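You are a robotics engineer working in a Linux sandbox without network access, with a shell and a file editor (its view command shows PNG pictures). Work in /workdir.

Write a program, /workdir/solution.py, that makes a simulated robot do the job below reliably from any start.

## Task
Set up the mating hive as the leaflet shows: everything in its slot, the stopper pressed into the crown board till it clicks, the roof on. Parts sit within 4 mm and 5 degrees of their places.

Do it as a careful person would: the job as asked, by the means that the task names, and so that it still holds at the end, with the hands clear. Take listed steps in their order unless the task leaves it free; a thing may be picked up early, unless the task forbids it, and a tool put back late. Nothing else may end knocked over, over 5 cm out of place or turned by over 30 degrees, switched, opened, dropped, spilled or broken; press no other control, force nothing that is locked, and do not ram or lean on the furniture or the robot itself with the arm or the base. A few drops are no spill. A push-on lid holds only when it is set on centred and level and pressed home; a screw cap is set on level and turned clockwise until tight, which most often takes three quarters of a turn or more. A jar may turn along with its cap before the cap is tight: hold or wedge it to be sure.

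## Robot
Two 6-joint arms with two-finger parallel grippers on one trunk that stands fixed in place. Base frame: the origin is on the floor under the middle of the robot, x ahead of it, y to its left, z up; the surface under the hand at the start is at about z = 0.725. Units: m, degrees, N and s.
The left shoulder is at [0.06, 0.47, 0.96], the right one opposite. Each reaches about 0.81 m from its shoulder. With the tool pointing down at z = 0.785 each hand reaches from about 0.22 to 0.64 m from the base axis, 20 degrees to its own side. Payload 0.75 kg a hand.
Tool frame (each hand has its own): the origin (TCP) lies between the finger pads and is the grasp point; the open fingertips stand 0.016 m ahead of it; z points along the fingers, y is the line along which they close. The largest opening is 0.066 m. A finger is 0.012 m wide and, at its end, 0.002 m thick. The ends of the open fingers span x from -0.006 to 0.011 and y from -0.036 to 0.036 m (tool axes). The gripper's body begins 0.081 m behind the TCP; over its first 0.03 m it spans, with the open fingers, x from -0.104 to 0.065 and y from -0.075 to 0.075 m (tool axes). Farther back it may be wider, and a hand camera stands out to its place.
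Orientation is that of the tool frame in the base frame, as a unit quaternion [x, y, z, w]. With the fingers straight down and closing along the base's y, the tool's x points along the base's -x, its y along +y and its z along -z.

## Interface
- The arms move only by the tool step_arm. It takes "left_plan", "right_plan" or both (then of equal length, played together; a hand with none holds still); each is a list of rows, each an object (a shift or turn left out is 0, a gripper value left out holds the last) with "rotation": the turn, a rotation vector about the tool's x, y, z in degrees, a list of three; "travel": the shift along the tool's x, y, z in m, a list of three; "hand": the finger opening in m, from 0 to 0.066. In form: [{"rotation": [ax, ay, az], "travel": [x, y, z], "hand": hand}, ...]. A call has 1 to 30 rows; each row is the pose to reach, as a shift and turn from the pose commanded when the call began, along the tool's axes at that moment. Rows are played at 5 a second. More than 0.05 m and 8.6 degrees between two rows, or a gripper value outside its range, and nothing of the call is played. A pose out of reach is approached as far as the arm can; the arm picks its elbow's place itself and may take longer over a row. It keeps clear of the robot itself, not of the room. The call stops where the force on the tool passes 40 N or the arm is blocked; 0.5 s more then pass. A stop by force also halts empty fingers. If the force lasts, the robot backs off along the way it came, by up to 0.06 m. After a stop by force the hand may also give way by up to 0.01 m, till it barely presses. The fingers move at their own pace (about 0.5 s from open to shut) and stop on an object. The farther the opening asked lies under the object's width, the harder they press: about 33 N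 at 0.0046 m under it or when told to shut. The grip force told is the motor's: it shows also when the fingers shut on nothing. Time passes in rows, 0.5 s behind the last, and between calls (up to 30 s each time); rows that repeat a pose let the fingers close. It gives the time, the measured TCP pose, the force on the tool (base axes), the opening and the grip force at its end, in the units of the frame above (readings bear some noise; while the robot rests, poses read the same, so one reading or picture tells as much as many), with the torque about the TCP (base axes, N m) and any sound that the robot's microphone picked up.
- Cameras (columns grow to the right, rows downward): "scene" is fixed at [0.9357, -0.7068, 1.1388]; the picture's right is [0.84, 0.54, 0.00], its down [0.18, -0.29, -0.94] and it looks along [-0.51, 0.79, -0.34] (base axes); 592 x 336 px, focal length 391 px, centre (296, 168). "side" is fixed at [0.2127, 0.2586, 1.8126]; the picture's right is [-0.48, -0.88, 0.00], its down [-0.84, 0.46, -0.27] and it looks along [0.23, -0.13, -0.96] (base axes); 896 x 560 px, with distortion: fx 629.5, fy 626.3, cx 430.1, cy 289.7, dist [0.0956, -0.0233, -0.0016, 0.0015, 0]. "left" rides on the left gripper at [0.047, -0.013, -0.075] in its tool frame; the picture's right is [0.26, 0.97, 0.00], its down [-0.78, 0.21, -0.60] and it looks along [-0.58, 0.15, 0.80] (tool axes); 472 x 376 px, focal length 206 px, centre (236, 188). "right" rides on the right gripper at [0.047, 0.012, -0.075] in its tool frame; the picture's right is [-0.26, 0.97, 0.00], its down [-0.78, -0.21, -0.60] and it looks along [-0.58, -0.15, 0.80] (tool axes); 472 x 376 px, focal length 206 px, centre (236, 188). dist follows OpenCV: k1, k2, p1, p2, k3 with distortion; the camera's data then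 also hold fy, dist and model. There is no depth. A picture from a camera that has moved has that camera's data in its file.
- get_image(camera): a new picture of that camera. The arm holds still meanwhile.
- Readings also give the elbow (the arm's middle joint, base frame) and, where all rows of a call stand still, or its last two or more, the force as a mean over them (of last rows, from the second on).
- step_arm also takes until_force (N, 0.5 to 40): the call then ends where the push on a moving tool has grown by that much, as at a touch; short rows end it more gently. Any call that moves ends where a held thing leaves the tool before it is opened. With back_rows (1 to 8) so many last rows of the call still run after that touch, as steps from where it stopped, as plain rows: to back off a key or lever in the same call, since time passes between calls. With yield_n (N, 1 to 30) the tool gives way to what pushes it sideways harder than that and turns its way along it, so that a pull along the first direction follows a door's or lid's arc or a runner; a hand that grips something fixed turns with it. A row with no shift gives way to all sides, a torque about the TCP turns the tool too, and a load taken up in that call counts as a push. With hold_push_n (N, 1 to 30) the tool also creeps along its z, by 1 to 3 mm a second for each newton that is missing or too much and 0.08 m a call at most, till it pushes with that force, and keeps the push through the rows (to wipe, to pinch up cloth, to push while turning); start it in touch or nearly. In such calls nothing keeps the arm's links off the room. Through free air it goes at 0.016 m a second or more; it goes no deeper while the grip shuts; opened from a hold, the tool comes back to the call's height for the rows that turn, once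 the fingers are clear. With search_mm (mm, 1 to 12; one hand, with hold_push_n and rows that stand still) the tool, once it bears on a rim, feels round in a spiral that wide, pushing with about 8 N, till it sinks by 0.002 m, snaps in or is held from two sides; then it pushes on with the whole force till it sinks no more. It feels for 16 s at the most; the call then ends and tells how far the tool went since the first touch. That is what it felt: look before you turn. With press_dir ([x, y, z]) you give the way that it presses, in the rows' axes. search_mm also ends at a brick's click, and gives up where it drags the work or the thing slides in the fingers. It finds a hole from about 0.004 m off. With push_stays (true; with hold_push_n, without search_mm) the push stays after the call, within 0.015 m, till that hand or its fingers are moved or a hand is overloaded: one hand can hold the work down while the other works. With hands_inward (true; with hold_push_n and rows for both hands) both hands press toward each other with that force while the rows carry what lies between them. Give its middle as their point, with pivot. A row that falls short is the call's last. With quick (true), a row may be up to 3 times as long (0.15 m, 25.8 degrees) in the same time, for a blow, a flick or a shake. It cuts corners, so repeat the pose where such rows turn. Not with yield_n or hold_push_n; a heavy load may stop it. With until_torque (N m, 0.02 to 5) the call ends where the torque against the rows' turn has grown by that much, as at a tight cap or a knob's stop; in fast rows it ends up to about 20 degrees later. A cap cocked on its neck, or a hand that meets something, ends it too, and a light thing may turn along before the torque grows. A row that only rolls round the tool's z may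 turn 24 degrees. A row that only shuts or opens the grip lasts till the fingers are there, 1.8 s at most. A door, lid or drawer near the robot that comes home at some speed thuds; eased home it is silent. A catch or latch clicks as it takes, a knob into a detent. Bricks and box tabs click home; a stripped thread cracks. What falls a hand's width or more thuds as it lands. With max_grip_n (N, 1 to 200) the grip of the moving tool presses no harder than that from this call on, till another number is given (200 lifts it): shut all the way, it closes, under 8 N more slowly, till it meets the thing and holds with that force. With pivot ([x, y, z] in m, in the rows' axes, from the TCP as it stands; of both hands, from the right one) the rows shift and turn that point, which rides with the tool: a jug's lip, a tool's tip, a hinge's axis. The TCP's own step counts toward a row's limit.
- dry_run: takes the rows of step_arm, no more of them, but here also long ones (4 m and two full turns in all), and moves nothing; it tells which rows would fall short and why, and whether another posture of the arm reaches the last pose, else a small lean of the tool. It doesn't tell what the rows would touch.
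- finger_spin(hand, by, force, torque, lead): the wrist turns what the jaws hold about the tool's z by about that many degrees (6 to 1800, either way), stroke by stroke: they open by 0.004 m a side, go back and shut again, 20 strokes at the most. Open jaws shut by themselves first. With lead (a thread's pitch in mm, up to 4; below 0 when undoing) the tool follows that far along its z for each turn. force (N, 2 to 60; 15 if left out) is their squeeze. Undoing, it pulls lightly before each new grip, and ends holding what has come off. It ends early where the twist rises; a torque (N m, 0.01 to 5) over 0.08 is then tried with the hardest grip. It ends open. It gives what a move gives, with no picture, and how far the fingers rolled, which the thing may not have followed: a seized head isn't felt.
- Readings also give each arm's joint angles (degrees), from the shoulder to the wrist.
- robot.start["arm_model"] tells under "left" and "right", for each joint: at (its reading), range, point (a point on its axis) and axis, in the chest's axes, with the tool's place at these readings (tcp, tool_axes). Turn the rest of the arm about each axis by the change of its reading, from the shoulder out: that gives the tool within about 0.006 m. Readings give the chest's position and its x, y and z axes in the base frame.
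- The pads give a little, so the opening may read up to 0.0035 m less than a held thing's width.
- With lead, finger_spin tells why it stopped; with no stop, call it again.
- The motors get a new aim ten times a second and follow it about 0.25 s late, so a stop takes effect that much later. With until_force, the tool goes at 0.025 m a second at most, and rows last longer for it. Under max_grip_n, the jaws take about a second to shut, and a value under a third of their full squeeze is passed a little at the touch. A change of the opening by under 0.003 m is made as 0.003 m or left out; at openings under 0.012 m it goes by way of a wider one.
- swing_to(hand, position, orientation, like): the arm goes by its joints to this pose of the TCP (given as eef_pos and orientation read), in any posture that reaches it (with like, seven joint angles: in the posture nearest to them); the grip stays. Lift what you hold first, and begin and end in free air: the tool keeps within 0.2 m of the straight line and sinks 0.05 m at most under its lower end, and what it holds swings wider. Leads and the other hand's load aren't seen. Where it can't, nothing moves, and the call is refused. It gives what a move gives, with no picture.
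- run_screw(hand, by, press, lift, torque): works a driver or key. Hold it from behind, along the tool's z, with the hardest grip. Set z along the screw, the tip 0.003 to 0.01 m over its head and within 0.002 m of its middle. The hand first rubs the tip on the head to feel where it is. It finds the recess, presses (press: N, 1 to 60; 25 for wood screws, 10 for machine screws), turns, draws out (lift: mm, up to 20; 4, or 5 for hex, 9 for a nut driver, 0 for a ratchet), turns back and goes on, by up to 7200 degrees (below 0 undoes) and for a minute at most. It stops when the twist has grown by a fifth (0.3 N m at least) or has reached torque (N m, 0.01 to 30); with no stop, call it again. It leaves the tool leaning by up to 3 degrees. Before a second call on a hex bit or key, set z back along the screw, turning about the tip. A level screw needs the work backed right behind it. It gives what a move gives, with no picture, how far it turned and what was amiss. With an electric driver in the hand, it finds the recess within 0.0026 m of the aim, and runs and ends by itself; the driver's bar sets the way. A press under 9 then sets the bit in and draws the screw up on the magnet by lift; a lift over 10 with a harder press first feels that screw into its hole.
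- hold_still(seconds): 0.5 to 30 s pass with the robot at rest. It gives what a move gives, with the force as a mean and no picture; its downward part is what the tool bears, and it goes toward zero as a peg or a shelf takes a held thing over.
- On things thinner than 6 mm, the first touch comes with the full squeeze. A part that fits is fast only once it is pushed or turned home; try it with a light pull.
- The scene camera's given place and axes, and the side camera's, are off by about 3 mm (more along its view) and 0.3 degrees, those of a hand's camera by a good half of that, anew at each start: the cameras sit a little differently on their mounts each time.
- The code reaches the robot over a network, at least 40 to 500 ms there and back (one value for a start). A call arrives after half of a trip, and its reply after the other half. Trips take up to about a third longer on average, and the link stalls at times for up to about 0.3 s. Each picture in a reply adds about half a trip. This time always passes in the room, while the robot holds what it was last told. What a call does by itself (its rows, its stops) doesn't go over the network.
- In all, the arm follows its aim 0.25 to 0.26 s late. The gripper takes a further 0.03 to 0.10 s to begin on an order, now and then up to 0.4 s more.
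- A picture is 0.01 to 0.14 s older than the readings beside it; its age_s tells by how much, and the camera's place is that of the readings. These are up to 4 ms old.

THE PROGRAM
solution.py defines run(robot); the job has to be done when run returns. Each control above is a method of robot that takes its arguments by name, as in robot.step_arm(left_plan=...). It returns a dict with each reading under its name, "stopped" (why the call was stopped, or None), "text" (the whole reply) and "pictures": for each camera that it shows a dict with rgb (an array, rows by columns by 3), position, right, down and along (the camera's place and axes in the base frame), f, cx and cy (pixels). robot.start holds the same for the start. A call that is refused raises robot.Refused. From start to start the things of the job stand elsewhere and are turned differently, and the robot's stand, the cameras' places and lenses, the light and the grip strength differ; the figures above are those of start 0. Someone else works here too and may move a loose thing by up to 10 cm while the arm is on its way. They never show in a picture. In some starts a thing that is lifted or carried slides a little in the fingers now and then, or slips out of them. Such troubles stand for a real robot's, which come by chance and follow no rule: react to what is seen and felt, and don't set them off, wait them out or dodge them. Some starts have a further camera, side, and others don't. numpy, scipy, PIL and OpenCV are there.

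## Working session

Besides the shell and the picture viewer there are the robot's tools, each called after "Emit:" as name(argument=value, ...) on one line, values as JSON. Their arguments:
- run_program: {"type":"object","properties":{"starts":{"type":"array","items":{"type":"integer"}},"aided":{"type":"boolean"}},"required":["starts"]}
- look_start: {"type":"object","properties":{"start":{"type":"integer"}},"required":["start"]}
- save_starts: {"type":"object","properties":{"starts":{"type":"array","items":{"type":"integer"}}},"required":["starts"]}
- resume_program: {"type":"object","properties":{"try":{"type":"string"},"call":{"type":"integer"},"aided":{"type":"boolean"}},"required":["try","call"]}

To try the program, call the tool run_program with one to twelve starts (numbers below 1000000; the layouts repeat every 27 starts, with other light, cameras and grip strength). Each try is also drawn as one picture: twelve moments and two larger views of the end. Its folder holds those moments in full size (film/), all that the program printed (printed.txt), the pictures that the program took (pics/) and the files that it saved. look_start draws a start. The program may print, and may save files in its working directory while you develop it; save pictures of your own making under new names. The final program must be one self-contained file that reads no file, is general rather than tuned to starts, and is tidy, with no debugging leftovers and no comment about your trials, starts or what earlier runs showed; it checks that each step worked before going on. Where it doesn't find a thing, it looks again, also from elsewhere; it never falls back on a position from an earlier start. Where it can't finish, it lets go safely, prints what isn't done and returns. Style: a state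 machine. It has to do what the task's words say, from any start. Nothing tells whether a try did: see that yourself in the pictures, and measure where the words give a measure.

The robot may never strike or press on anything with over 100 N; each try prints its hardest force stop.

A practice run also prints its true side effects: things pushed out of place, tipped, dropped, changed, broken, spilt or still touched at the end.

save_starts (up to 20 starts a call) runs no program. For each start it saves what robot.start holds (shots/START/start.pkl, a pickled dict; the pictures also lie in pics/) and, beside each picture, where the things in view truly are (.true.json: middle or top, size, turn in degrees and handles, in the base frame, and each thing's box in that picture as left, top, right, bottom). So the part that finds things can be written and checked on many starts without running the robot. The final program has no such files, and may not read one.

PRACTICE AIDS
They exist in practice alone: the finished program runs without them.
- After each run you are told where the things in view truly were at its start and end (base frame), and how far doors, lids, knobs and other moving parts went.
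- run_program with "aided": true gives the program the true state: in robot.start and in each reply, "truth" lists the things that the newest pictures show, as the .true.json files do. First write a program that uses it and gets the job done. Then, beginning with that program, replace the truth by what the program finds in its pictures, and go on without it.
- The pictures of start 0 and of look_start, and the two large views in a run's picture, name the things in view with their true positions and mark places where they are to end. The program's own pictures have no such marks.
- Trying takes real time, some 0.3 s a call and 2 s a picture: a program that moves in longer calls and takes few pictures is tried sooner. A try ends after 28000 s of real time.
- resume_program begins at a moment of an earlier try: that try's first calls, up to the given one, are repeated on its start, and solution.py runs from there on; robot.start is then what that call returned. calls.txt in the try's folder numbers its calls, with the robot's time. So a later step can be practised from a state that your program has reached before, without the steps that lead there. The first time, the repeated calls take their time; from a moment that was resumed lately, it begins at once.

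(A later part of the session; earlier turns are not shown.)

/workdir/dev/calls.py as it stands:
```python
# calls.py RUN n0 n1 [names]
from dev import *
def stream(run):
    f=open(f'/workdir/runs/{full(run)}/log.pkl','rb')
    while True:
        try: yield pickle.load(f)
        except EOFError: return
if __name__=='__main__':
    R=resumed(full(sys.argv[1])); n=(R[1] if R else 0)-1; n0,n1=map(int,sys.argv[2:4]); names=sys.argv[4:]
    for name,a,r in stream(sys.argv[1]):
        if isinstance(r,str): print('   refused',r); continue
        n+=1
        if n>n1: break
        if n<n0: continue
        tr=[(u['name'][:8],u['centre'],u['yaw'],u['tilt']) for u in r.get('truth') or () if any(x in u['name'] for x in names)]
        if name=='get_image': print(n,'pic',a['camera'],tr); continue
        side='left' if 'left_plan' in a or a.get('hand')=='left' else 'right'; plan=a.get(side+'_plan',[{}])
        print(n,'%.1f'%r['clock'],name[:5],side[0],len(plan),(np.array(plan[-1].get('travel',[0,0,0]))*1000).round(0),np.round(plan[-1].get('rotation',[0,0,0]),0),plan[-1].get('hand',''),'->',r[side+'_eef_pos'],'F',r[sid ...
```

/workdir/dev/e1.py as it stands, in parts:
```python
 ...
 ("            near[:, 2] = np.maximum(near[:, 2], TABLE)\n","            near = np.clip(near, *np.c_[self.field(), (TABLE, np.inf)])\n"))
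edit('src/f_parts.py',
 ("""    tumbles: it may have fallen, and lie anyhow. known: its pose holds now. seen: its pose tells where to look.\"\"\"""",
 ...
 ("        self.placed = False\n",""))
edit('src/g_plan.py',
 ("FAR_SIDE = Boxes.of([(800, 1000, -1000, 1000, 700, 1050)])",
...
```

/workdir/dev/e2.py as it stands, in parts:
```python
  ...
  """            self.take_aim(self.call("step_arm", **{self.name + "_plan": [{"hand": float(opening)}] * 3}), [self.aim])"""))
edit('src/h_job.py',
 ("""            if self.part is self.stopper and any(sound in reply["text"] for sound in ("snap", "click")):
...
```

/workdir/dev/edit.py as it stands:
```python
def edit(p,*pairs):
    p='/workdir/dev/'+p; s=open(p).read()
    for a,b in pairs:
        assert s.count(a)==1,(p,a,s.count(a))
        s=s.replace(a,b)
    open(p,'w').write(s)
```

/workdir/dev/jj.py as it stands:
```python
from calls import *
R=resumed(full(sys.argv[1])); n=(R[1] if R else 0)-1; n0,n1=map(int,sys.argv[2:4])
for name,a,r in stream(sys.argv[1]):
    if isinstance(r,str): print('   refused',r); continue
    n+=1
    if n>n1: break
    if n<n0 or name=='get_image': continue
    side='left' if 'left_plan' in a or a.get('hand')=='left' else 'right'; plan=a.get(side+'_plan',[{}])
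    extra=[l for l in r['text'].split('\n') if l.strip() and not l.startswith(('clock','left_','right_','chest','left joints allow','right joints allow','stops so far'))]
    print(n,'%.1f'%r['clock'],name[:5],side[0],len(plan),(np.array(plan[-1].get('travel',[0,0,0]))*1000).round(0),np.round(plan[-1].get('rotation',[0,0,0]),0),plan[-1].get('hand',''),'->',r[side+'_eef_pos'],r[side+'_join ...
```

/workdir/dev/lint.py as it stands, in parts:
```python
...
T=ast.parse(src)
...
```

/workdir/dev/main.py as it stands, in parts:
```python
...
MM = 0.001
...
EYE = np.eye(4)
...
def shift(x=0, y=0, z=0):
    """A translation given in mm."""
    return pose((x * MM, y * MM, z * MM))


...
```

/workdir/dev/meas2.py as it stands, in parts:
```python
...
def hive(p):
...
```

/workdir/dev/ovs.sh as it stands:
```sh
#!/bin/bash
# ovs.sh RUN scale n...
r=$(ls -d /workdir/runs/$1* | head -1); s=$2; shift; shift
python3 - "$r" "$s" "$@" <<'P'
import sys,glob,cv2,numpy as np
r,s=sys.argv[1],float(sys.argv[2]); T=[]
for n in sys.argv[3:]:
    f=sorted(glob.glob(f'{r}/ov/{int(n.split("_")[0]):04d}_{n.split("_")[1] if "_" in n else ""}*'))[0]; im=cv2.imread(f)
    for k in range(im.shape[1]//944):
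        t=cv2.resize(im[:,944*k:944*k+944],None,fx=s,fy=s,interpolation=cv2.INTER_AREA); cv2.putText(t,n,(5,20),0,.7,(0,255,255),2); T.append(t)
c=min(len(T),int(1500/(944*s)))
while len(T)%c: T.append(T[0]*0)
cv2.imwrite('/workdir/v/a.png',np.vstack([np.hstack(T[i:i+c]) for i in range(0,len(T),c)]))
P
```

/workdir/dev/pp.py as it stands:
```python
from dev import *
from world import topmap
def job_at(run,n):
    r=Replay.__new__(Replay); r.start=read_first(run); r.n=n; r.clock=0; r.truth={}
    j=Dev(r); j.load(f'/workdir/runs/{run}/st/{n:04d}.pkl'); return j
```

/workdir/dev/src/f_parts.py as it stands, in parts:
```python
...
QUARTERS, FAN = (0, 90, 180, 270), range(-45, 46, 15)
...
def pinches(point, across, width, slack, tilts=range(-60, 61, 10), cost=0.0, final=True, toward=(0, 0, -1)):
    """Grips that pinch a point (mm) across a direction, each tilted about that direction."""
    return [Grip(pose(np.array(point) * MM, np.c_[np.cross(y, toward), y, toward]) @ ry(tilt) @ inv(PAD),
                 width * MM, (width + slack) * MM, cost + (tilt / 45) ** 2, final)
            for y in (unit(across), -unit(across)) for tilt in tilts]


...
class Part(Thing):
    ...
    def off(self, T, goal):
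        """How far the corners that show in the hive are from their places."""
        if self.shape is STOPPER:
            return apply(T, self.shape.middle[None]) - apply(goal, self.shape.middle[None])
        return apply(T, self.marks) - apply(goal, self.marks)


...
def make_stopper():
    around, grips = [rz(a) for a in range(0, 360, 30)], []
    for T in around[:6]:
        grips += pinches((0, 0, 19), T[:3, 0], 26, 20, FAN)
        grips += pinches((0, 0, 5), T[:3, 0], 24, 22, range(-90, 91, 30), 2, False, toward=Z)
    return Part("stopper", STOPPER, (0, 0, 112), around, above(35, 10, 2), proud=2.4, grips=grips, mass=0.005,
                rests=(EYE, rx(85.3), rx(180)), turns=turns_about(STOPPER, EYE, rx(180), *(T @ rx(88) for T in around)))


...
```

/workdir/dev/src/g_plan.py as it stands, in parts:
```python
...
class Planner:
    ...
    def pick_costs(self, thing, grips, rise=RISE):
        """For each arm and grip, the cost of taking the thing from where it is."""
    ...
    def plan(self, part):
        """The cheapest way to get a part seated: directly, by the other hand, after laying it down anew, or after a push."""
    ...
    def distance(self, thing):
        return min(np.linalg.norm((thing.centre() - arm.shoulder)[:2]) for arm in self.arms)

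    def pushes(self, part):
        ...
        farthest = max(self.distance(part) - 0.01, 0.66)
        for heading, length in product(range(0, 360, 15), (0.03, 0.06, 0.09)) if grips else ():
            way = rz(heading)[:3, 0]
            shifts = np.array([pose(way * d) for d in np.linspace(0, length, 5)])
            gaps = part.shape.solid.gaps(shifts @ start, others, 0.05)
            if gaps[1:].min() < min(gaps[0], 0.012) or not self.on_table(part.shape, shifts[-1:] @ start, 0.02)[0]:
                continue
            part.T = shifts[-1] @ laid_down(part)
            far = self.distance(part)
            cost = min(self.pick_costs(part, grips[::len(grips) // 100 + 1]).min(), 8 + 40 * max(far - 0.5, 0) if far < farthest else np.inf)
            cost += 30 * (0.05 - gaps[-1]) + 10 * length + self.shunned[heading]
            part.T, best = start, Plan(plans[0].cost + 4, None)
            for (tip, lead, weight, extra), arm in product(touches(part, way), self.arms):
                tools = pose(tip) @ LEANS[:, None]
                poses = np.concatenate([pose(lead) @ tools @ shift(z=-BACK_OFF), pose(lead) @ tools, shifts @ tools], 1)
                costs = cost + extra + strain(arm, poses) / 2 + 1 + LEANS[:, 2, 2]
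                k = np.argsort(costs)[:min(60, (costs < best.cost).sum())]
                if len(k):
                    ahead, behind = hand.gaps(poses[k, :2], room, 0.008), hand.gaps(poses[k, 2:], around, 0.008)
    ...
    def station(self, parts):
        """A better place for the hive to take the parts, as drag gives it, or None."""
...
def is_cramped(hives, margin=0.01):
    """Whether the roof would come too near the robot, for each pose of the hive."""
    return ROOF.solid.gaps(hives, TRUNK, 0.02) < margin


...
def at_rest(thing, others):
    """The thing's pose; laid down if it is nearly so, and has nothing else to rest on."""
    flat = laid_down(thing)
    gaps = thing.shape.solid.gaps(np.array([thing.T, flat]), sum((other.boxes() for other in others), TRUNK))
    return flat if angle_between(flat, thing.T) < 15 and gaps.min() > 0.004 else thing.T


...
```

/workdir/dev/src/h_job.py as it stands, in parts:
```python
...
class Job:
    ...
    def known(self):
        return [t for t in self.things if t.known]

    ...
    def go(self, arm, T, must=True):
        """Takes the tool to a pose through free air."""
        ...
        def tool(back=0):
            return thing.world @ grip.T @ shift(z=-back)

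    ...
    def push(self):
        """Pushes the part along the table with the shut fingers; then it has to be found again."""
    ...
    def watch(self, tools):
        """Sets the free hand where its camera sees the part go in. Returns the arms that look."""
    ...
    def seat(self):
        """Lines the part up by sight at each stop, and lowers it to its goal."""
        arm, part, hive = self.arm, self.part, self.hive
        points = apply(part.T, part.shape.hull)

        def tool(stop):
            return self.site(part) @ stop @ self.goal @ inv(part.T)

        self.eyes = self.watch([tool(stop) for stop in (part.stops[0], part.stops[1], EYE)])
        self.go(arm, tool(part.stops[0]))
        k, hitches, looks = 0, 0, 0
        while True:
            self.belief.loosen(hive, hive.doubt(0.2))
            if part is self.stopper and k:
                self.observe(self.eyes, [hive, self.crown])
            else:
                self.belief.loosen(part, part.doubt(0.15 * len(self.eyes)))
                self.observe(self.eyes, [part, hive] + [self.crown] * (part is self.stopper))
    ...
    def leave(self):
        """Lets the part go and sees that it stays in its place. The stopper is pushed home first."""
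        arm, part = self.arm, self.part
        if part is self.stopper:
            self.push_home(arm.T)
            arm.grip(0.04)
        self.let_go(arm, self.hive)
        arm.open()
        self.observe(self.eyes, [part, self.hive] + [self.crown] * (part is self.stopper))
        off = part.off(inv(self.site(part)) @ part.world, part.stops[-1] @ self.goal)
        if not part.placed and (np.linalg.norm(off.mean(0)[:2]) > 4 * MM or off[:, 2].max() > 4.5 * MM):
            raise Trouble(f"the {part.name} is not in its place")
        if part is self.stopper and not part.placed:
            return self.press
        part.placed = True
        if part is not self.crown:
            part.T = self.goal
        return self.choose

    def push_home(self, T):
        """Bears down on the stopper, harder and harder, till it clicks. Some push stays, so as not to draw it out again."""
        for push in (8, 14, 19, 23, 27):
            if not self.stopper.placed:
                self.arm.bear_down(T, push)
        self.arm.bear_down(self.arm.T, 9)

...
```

```bash
cd /workdir/dev; sed -n 96,102p ../runs/052_start1009/log.txt | cut -c1-220; python calls.py 052_start1009 226 242 | grep -v pic | cut -c1-220; python jj.py 052_start1009 228 240 | cut -c1-200; echo; sed -n 80,100p ../runs/052_start1011/log.txt | cut -c1-220; ./ovs.sh 052_start1011 0.7 173 181
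```

```text
 205   554s    lower True [-0.9 -0.3  0.3] miss 1.1 F [0.0, -0.4, 1.9]
 207   554s match lr exclud 0.39/64 hive 0.56/717 | off [-0.4 -0.1  0.6] [ 0.2 -0.2  0.1]  0.6s exclud[ 7. -2.  1.] y+0 t0/1 hive[ 9. -3.  0.] y+0 t0/0
 215   565s match lr exclud 0.45/152 hive 0.59/1186 | off [-0.8 -0.4 -0.3] [ 0.4  0.3 -0. ]  0.6s exclud[ 8. -2. -0.] y+0 t1/0 hive[ 8. -2.  0.] y+0 t0/0
Taking the fondant feeder
 215   565s take left fondant feeder tilt 30 q [-65.  59.  44. -13.  49.  26.] w 8.0
 220   583s match l holder 0.73/212 feeder 0.73/191 holder 0.67/38 fr1 0.66/167 fr2 0.67/127 fr3 0.43/29  0.6s holder[ 6. -2.  0.] y-0 t0/0 feeder[ 6. -2.  0.] y-1 t0/0
 223   587s match l feeder 0.64/214  0.1s feeder[ 6. -2.  0.] y-1 t0/0
226 593.0 step_ l 3 [0 0 0] [0 0 0] 0.0 -> [0.3152, -0.143, 0.8159] F [-2.2, 4.5, 1.8] w 0.0075 28.9 [] 
227 595.1 step_ l 7 [-29.   5. -44.] [-1. -3.  0.]  -> [0.3151, -0.1425, 0.8343] F [2.0, -5.0, -6.0] w 0.0075 28.8 [] 
228 596.9 step_ l 6 [-10.   2. -18.] [-0. -0. -0.]  -> [0.3149, -0.1424, 0.8539] F [1.0, -2.1, -8.0] w 0.0075 29.6 [] 
230 602.7 step_ r 22 [-150.  379.  120.] [-64.  33.  34.]  -> [0.44, -0.0027, 0.9742] F [-0.8, -0.1, 1.7] w 0.066 0.0 [] 
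231 604.9 step_ l 27 [  21.   22. -267.] [-21.  16.   8.]  -> [0.2893, -0.1307, 0.8497] F [2.1, -1.6, -3.2] w 0.0075 29.0 [] stopped in row 7 (left hand): the arm was blocked; the comma
232 606.5 step_ l 5 [-10.   8. -24.] [-1. -1.  0.]  -> [0.2912, -0.1306, 0.8537] F [4.2, -11.3, -4.8] w 0.0075 29.1 [] 
234 611.1 step_ r 17 [-38.  35.  -3.] [ 5. -0. 77.]  -> [0.4887, 0.01, 0.9787] F [-4.9, -2.6, -0.4] w 0.066 0.0 [] 
235 612.0 swing l 1 [0 0 0] [0 0 0]  -> [0.2919, -0.1303, 0.8552] F [4.2, -10.1, -4.2] w 0.0075 28.9 [] 
236 613.8 step_ l 21 [ 109.   39. -164.] [-13.   9. -41.]  -> [0.2816, -0.1041, 0.8313] F [-3.0, 7.8, -2.9] w 0.0075 28.7 [] stopped in row 6 (left hand): the arm was blocked; the comma
237 615.8 step_ l 7 [-10.   7. -34.] [-1. -1. -0.]  -> [0.2821, -0.1024, 0.842] F [0.9, -2.3, -6.8] w 0.0075 29.2 [] 
238 617.6 step_ l 6 [ -5.  -0. -14.] [-0. -0.  0.]  -> [0.2819, -0.1036, 0.8575] F [1.1, -2.2, -6.7] w 0.0075 28.7 [] 
240 619.8 step_ r 5 [-6.  1.  4.] [ 0. -0.  1.]  -> [0.4877, 0.0088, 0.9744] F [2.8, 1.9, 0.7] w 0.066 0.0 [] 
241 620.7 swing l 1 [0 0 0] [0 0 0]  -> [0.2828, -0.1039, 0.862] F [-0.1, 2.6, -4.4] w 0.0075 29.6 [] 
242 625.2 step_ l 19 [ 122.   38. -154.] [-15.   7. -45.]  -> [0.3407, 0.0389, 0.9872] F [3.1, -5.2, -4.8] w 0.0075 29.4 [] 
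228 596.9 step_ l 6 [-10.   2. -18.] [-0. -0. -0.]  -> [0.3149, -0.1424, 0.8539] [65.0, 55.5, 0.0, 43.8, 9.8, 55.5, -27.4] F [1.0, -2.1, -8.0] 
230 602.7 step_ r 22 [-150.  379.  120.] [-64.  33.  34.]  -> [0.44, -0.0027, 0.9742] [34.0, 39.1, 0.0, 71.4, 74.1, 65.5, 28.6] F [-0.8, -0.1, 1.7] 
231 604.9 step_ l 27 [  21.   22. -267.] [-21.  16.   8.]  -> [0.2893, -0.1307, 0.8497] [67.9, 54.8, 0.0, 44.3, 4.6, 61.3, -37.8] F [2.1, -1.6, -3.2] stopped in row 7 (left hand): the arm was blocked;
232 606.5 step_ l 5 [-10.   8. -24.] [-1. -1.  0.]  -> [0.2912, -0.1306, 0.8537] [67.8, 54.7, 0.0, 43.6, 4.2, 62.1, -37.2] F [4.2, -11.3, -4.8] 
234 611.1 step_ r 17 [-38.  35.  -3.] [ 5. -0. 77.]  -> [0.4887, 0.01, 0.9787] [32.0, 54.8, 0.0, 40.5, 67.7, 76.5, 119.8] F [-4.9, -2.6, -0.4] 
235 612.0 swing l 1 [0 0 0] [0 0 0]  -> [0.2919, -0.1303, 0.8552] [67.8, 54.5, 0.0, 43.8, 4.0, 61.9, -37.2] F [4.2, -10.1, -4.2] 
236 613.8 step_ l 21 [ 109.   39. -164.] [-13.   9. -41.]  -> [0.2816, -0.1041, 0.8313] [67.8, 52.9, 0.0, 50.4, 3.9, 62.8, -37.2] F [-3.0, 7.8, -2.9] stopped in row 6 (left hand): the arm was blocked;
237 615.8 step_ l 7 [-10.   7. -34.] [-1. -1. -0.]  -> [0.2821, -0.1024, 0.842] [67.7, 52.1, 0.0, 49.8, 3.7, 64.5, -36.7] F [0.9, -2.3, -6.8] 
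238 617.6 step_ l 6 [ -5.  -0. -14.] [-0. -0.  0.]  -> [0.2819, -0.1036, 0.8575] [67.8, 51.4, 0.0, 48.1, 3.6, 66.8, -36.6] F [1.1, -2.2, -6.7] 
240 619.8 step_ r 5 [-6.  1.  4.] [ 0. -0.  1.]  -> [0.4877, 0.0088, 0.9744] [32.0, 54.8, 0.0, 41.3, 67.7, 76.4, 119.9] F [2.8, 1.9, 0.7] 

 181   419s take right queen excluder tilt 30 q [50. 49. 63.  4. 38. -7.] w 4.0
 185   431s match r hive 0.75/607 exclud 0.41/66 fr1 0.71/130 | off [-0.   4.4  0.8] [ 0.6 -0.2  0.4]  0.5s hive[-6.  1.  0.] y+0 t0/0 feeder[-3.  4.  0.] y+1 t0/0
 188   436s match r exclud 0.45/73 hive 0.61/334 | off [-0.2  4.7  0.5] [ 0.7 -0.2  0.3]  0.2s exclud[-3.  4.  0.] y+1 t1/0 hive[-6.  1.  0.] y+0 t0/0
 191   443s    lower True [ 0.2  0.1 -0.3] miss 0.3 F [-5.1, -5.6, 1.2]
 192   445s    width 2.9
 195   451s match r exclud 0.47/59  0.1s exclud[-5.  1. -0.] y+0 t0/0
 200   462s match rl exclud 0.43/128 hive 0.71/857 | off [ -0.4   0.7 127.8] [0.2 0.  0.2]  0.6s exclud[-6.  1.  1.] y+0 t0/1 hive[-6.  1.  0.] y+0 t0/0
 203   469s    lower True [-0.9 -0.3  0.6] miss 1.1 F [1.4, 1.3, -3.0]
 205   469s match rl exclud 0.44/119 hive 0.72/893 | off [ -0.3  -1.2 109.9] [-0.1  0.1 -0. ]  0.6s exclud[-6.  1. -0.] y+0 t0/1 hive[-7.  1.  0.] y+0 t0/0
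 208   476s    lower True [-0.1 -0.  -1.4] miss 0.9 F [-2.3, -2.5, -0.6]
 210   476s match rl exclud 0.43/112 hive 0.72/895 | off [ -0.1  -0.9 100.4] [-0.6 -0.1  0.4]  0.6s exclud[-6.  1.  0.] y+0 t1/0 hive[-7.  1.  0.] y-0 t0/0
 215   486s    lower True [-0.2  0.4  1.1] miss 0.8 F [0.7, 0.4, 0.7]
 217   486s match rl exclud 0.42/110 hive 0.73/900 | off [-0.5 -0.3 97.5] [-0.2  0.2 -0.1]  0.5s exclud[-7.  1.  1.] y-0 t0/1 hive[-7.  1.  0.] y-0 t0/0
 223   500s    lower True [ 0.3 -0.1  0.8] miss 0.7 F [-1.1, -1.8, 3.9]
 225   500s match rl exclud 0.47/57 hive 0.66/593 | off [0.1 0.2 0.7] [ 0.3  0.  -0.2]  0.5s exclud[-7.  1. -0.] y-0 t0/1 hive[-7.  1.  0.] y+0 t0/0
 233   514s match rl exclud 0.49/126 hive 0.72/998 | off [ 0.1 -0.3  0.3] [ 0.1 -0.1  0.1]  0.7s exclud[-6.  1.  0.] y+0 t0/0 hive[-7.  1.  0.] y+0 t0/0
Taking the fondant feeder
 233   514s take left fondant feeder tilt 30 q [-54.  61.  41. -25.  59.  55.] w 8.0
 237   532s match l hive 0.66/119 holder 0.57/74 feeder 0.79/193 holder 0.64/24 stoppe 0.78/31 exclud 0.48/3 fr1 0.72/222 fr2 0.70/158 fr3 0.69/86  1.0s hive[-6.  2.  0.] y+0 t0/0 holder[-3.  3.  0.] y+1 t0/0
 240   538s match l feeder 0.78/202  0.2s feeder[-4.  1.  0.] y+0 t0/0
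 242   543s    lower True [-0.1  0.6 -0.2] miss 0.7 F [-5.2, 6.7, 1.8]
```

View /workdir/v/a.png

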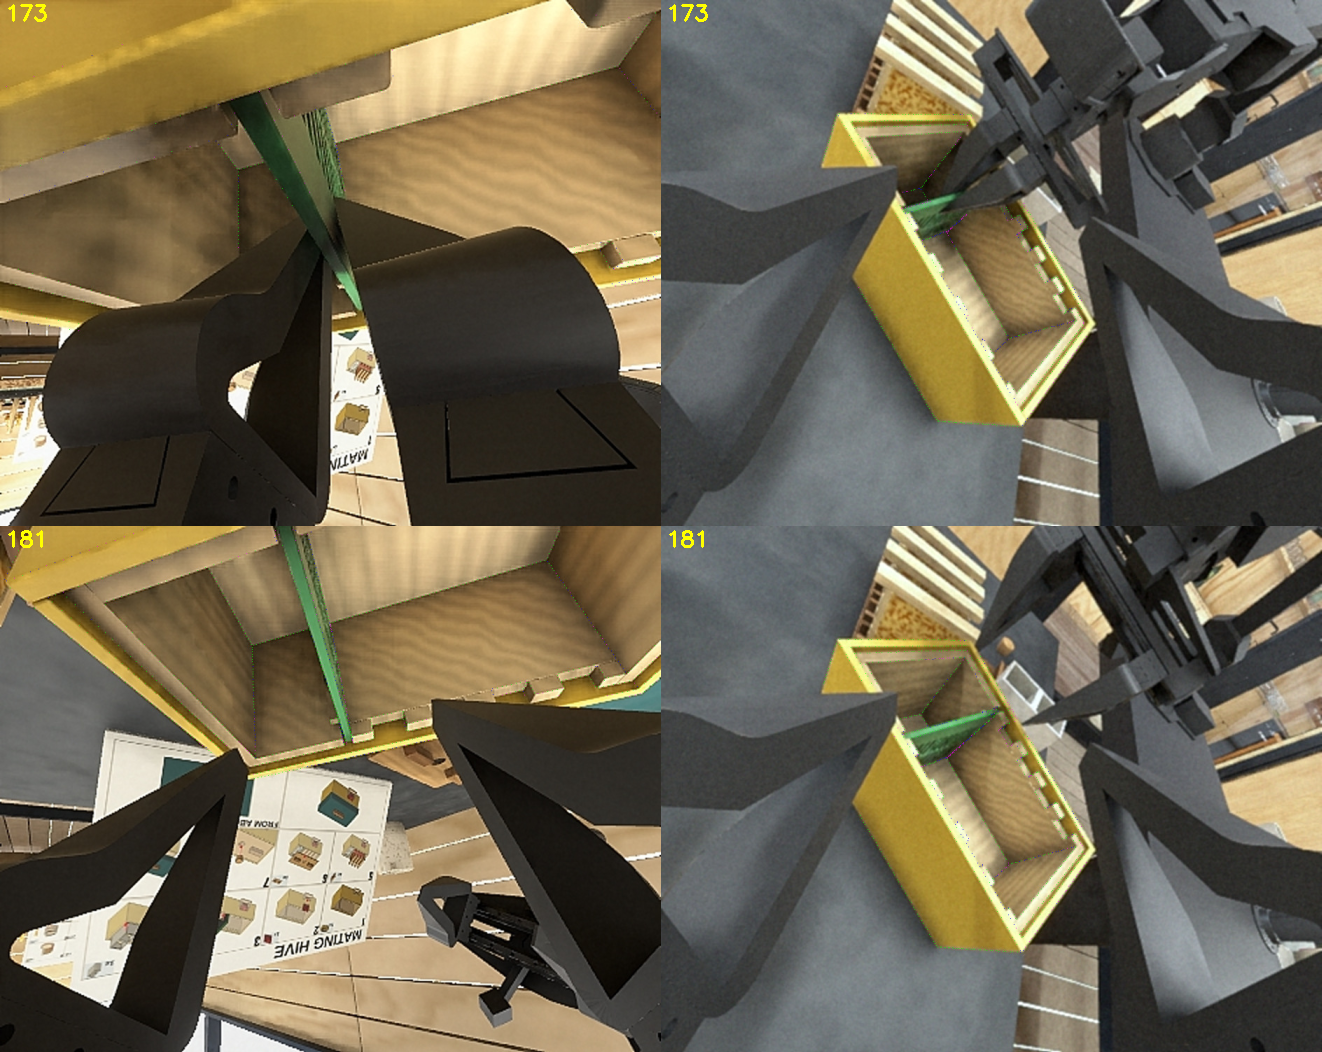

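```bash
cd /workdir/dev; python - <<'E'
from edit import edit
edit('src/h_job.py',
("""        self.eyes = self.watch([tool(stop) for stop in (part.stops[0], part.stops[1], EYE)])
""","""        if (arm.T - hive.world)[1, 3] * arm.mirror < -0.05:
            self.go(arm, tool(part.stops[0]), must=False)
        self.eyes = self.watch([tool(stop) for stop in (part.stops[0], part.stops[1], EYE)])
"""),
("""        if not part.placed and (np.linalg.norm(off.mean(0)[:2]) > 4 * MM or off[:, 2].max() > 4.5 * MM):
""","""        astray = np.abs(off.mean(0)[:2]) > (4 * MM, 4 * MM if part is self.slide else 9 * MM)
        if not part.placed and (astray.any() or off[:, 2].max() > 4.5 * MM):
"""),
("(8, 14, 19, 23, 27)","(8, 14, 19, 23, 26)"))
edit('src/f_parts.py',
("""        grips += pinches((0, 0, 19), T[:3, 0], 26, 20, FAN)
""","""        grips += [g._replace(T=g.T @ shift(z=-4.5)) for g in pinches((0, 0, 19), T[:3, 0], 26, 20, FAN)]
"""))
edit('src/g_plan.py',
("""            far = self.distance(part)
            cost = min(self.pick_costs(part, grips[::len(grips) // 100 + 1]).min(), 8 + 40 * max(far - 0.5, 0) if far < farthest else np.inf)
""","""            next_push = 8 + 40 * max(self.distance(part) - 0.5, 0) if self.distance(part) < farthest else np.inf
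            cost = min(self.pick_costs(part, grips[::len(grips) // 100 + 1]).min(), next_push)
"""))
E
./build.sh; python lint.py | grep -v unused; python - <<'E'
from pp import *
j=job_at('052_start1004',32); j.slide.T=at_rest(j.slide,[t for t in j.known() if t is not j.slide]); print(j.slide.T)
t=time.time(); d=j.planner.station(j.parts); print(d and (d[0],d[3][-1][:3,3]),time.time()-t)
j.hive.T=d[3][-1]; pl=j.planner.plan(j.slide); print(pl.cost,pl.push and pl.push[:2])
print(len(j.stopper.grips), is_cramped(j.hive.world))
E
```

```text
long lines 0 lines 2390
[[-0.86  0.23 -0.46  0.64]
 [-0.51 -0.38  0.77 -0.06]
 [ 0.    0.9   0.44  0.72]
 [ 0.    0.    0.    1.  ]]
(np.float64(0.760510948987138), array([0.37, 0.05, 0.72])) 11.863854885101318
23.449518600480317 (120, 5)
168 [False]
```

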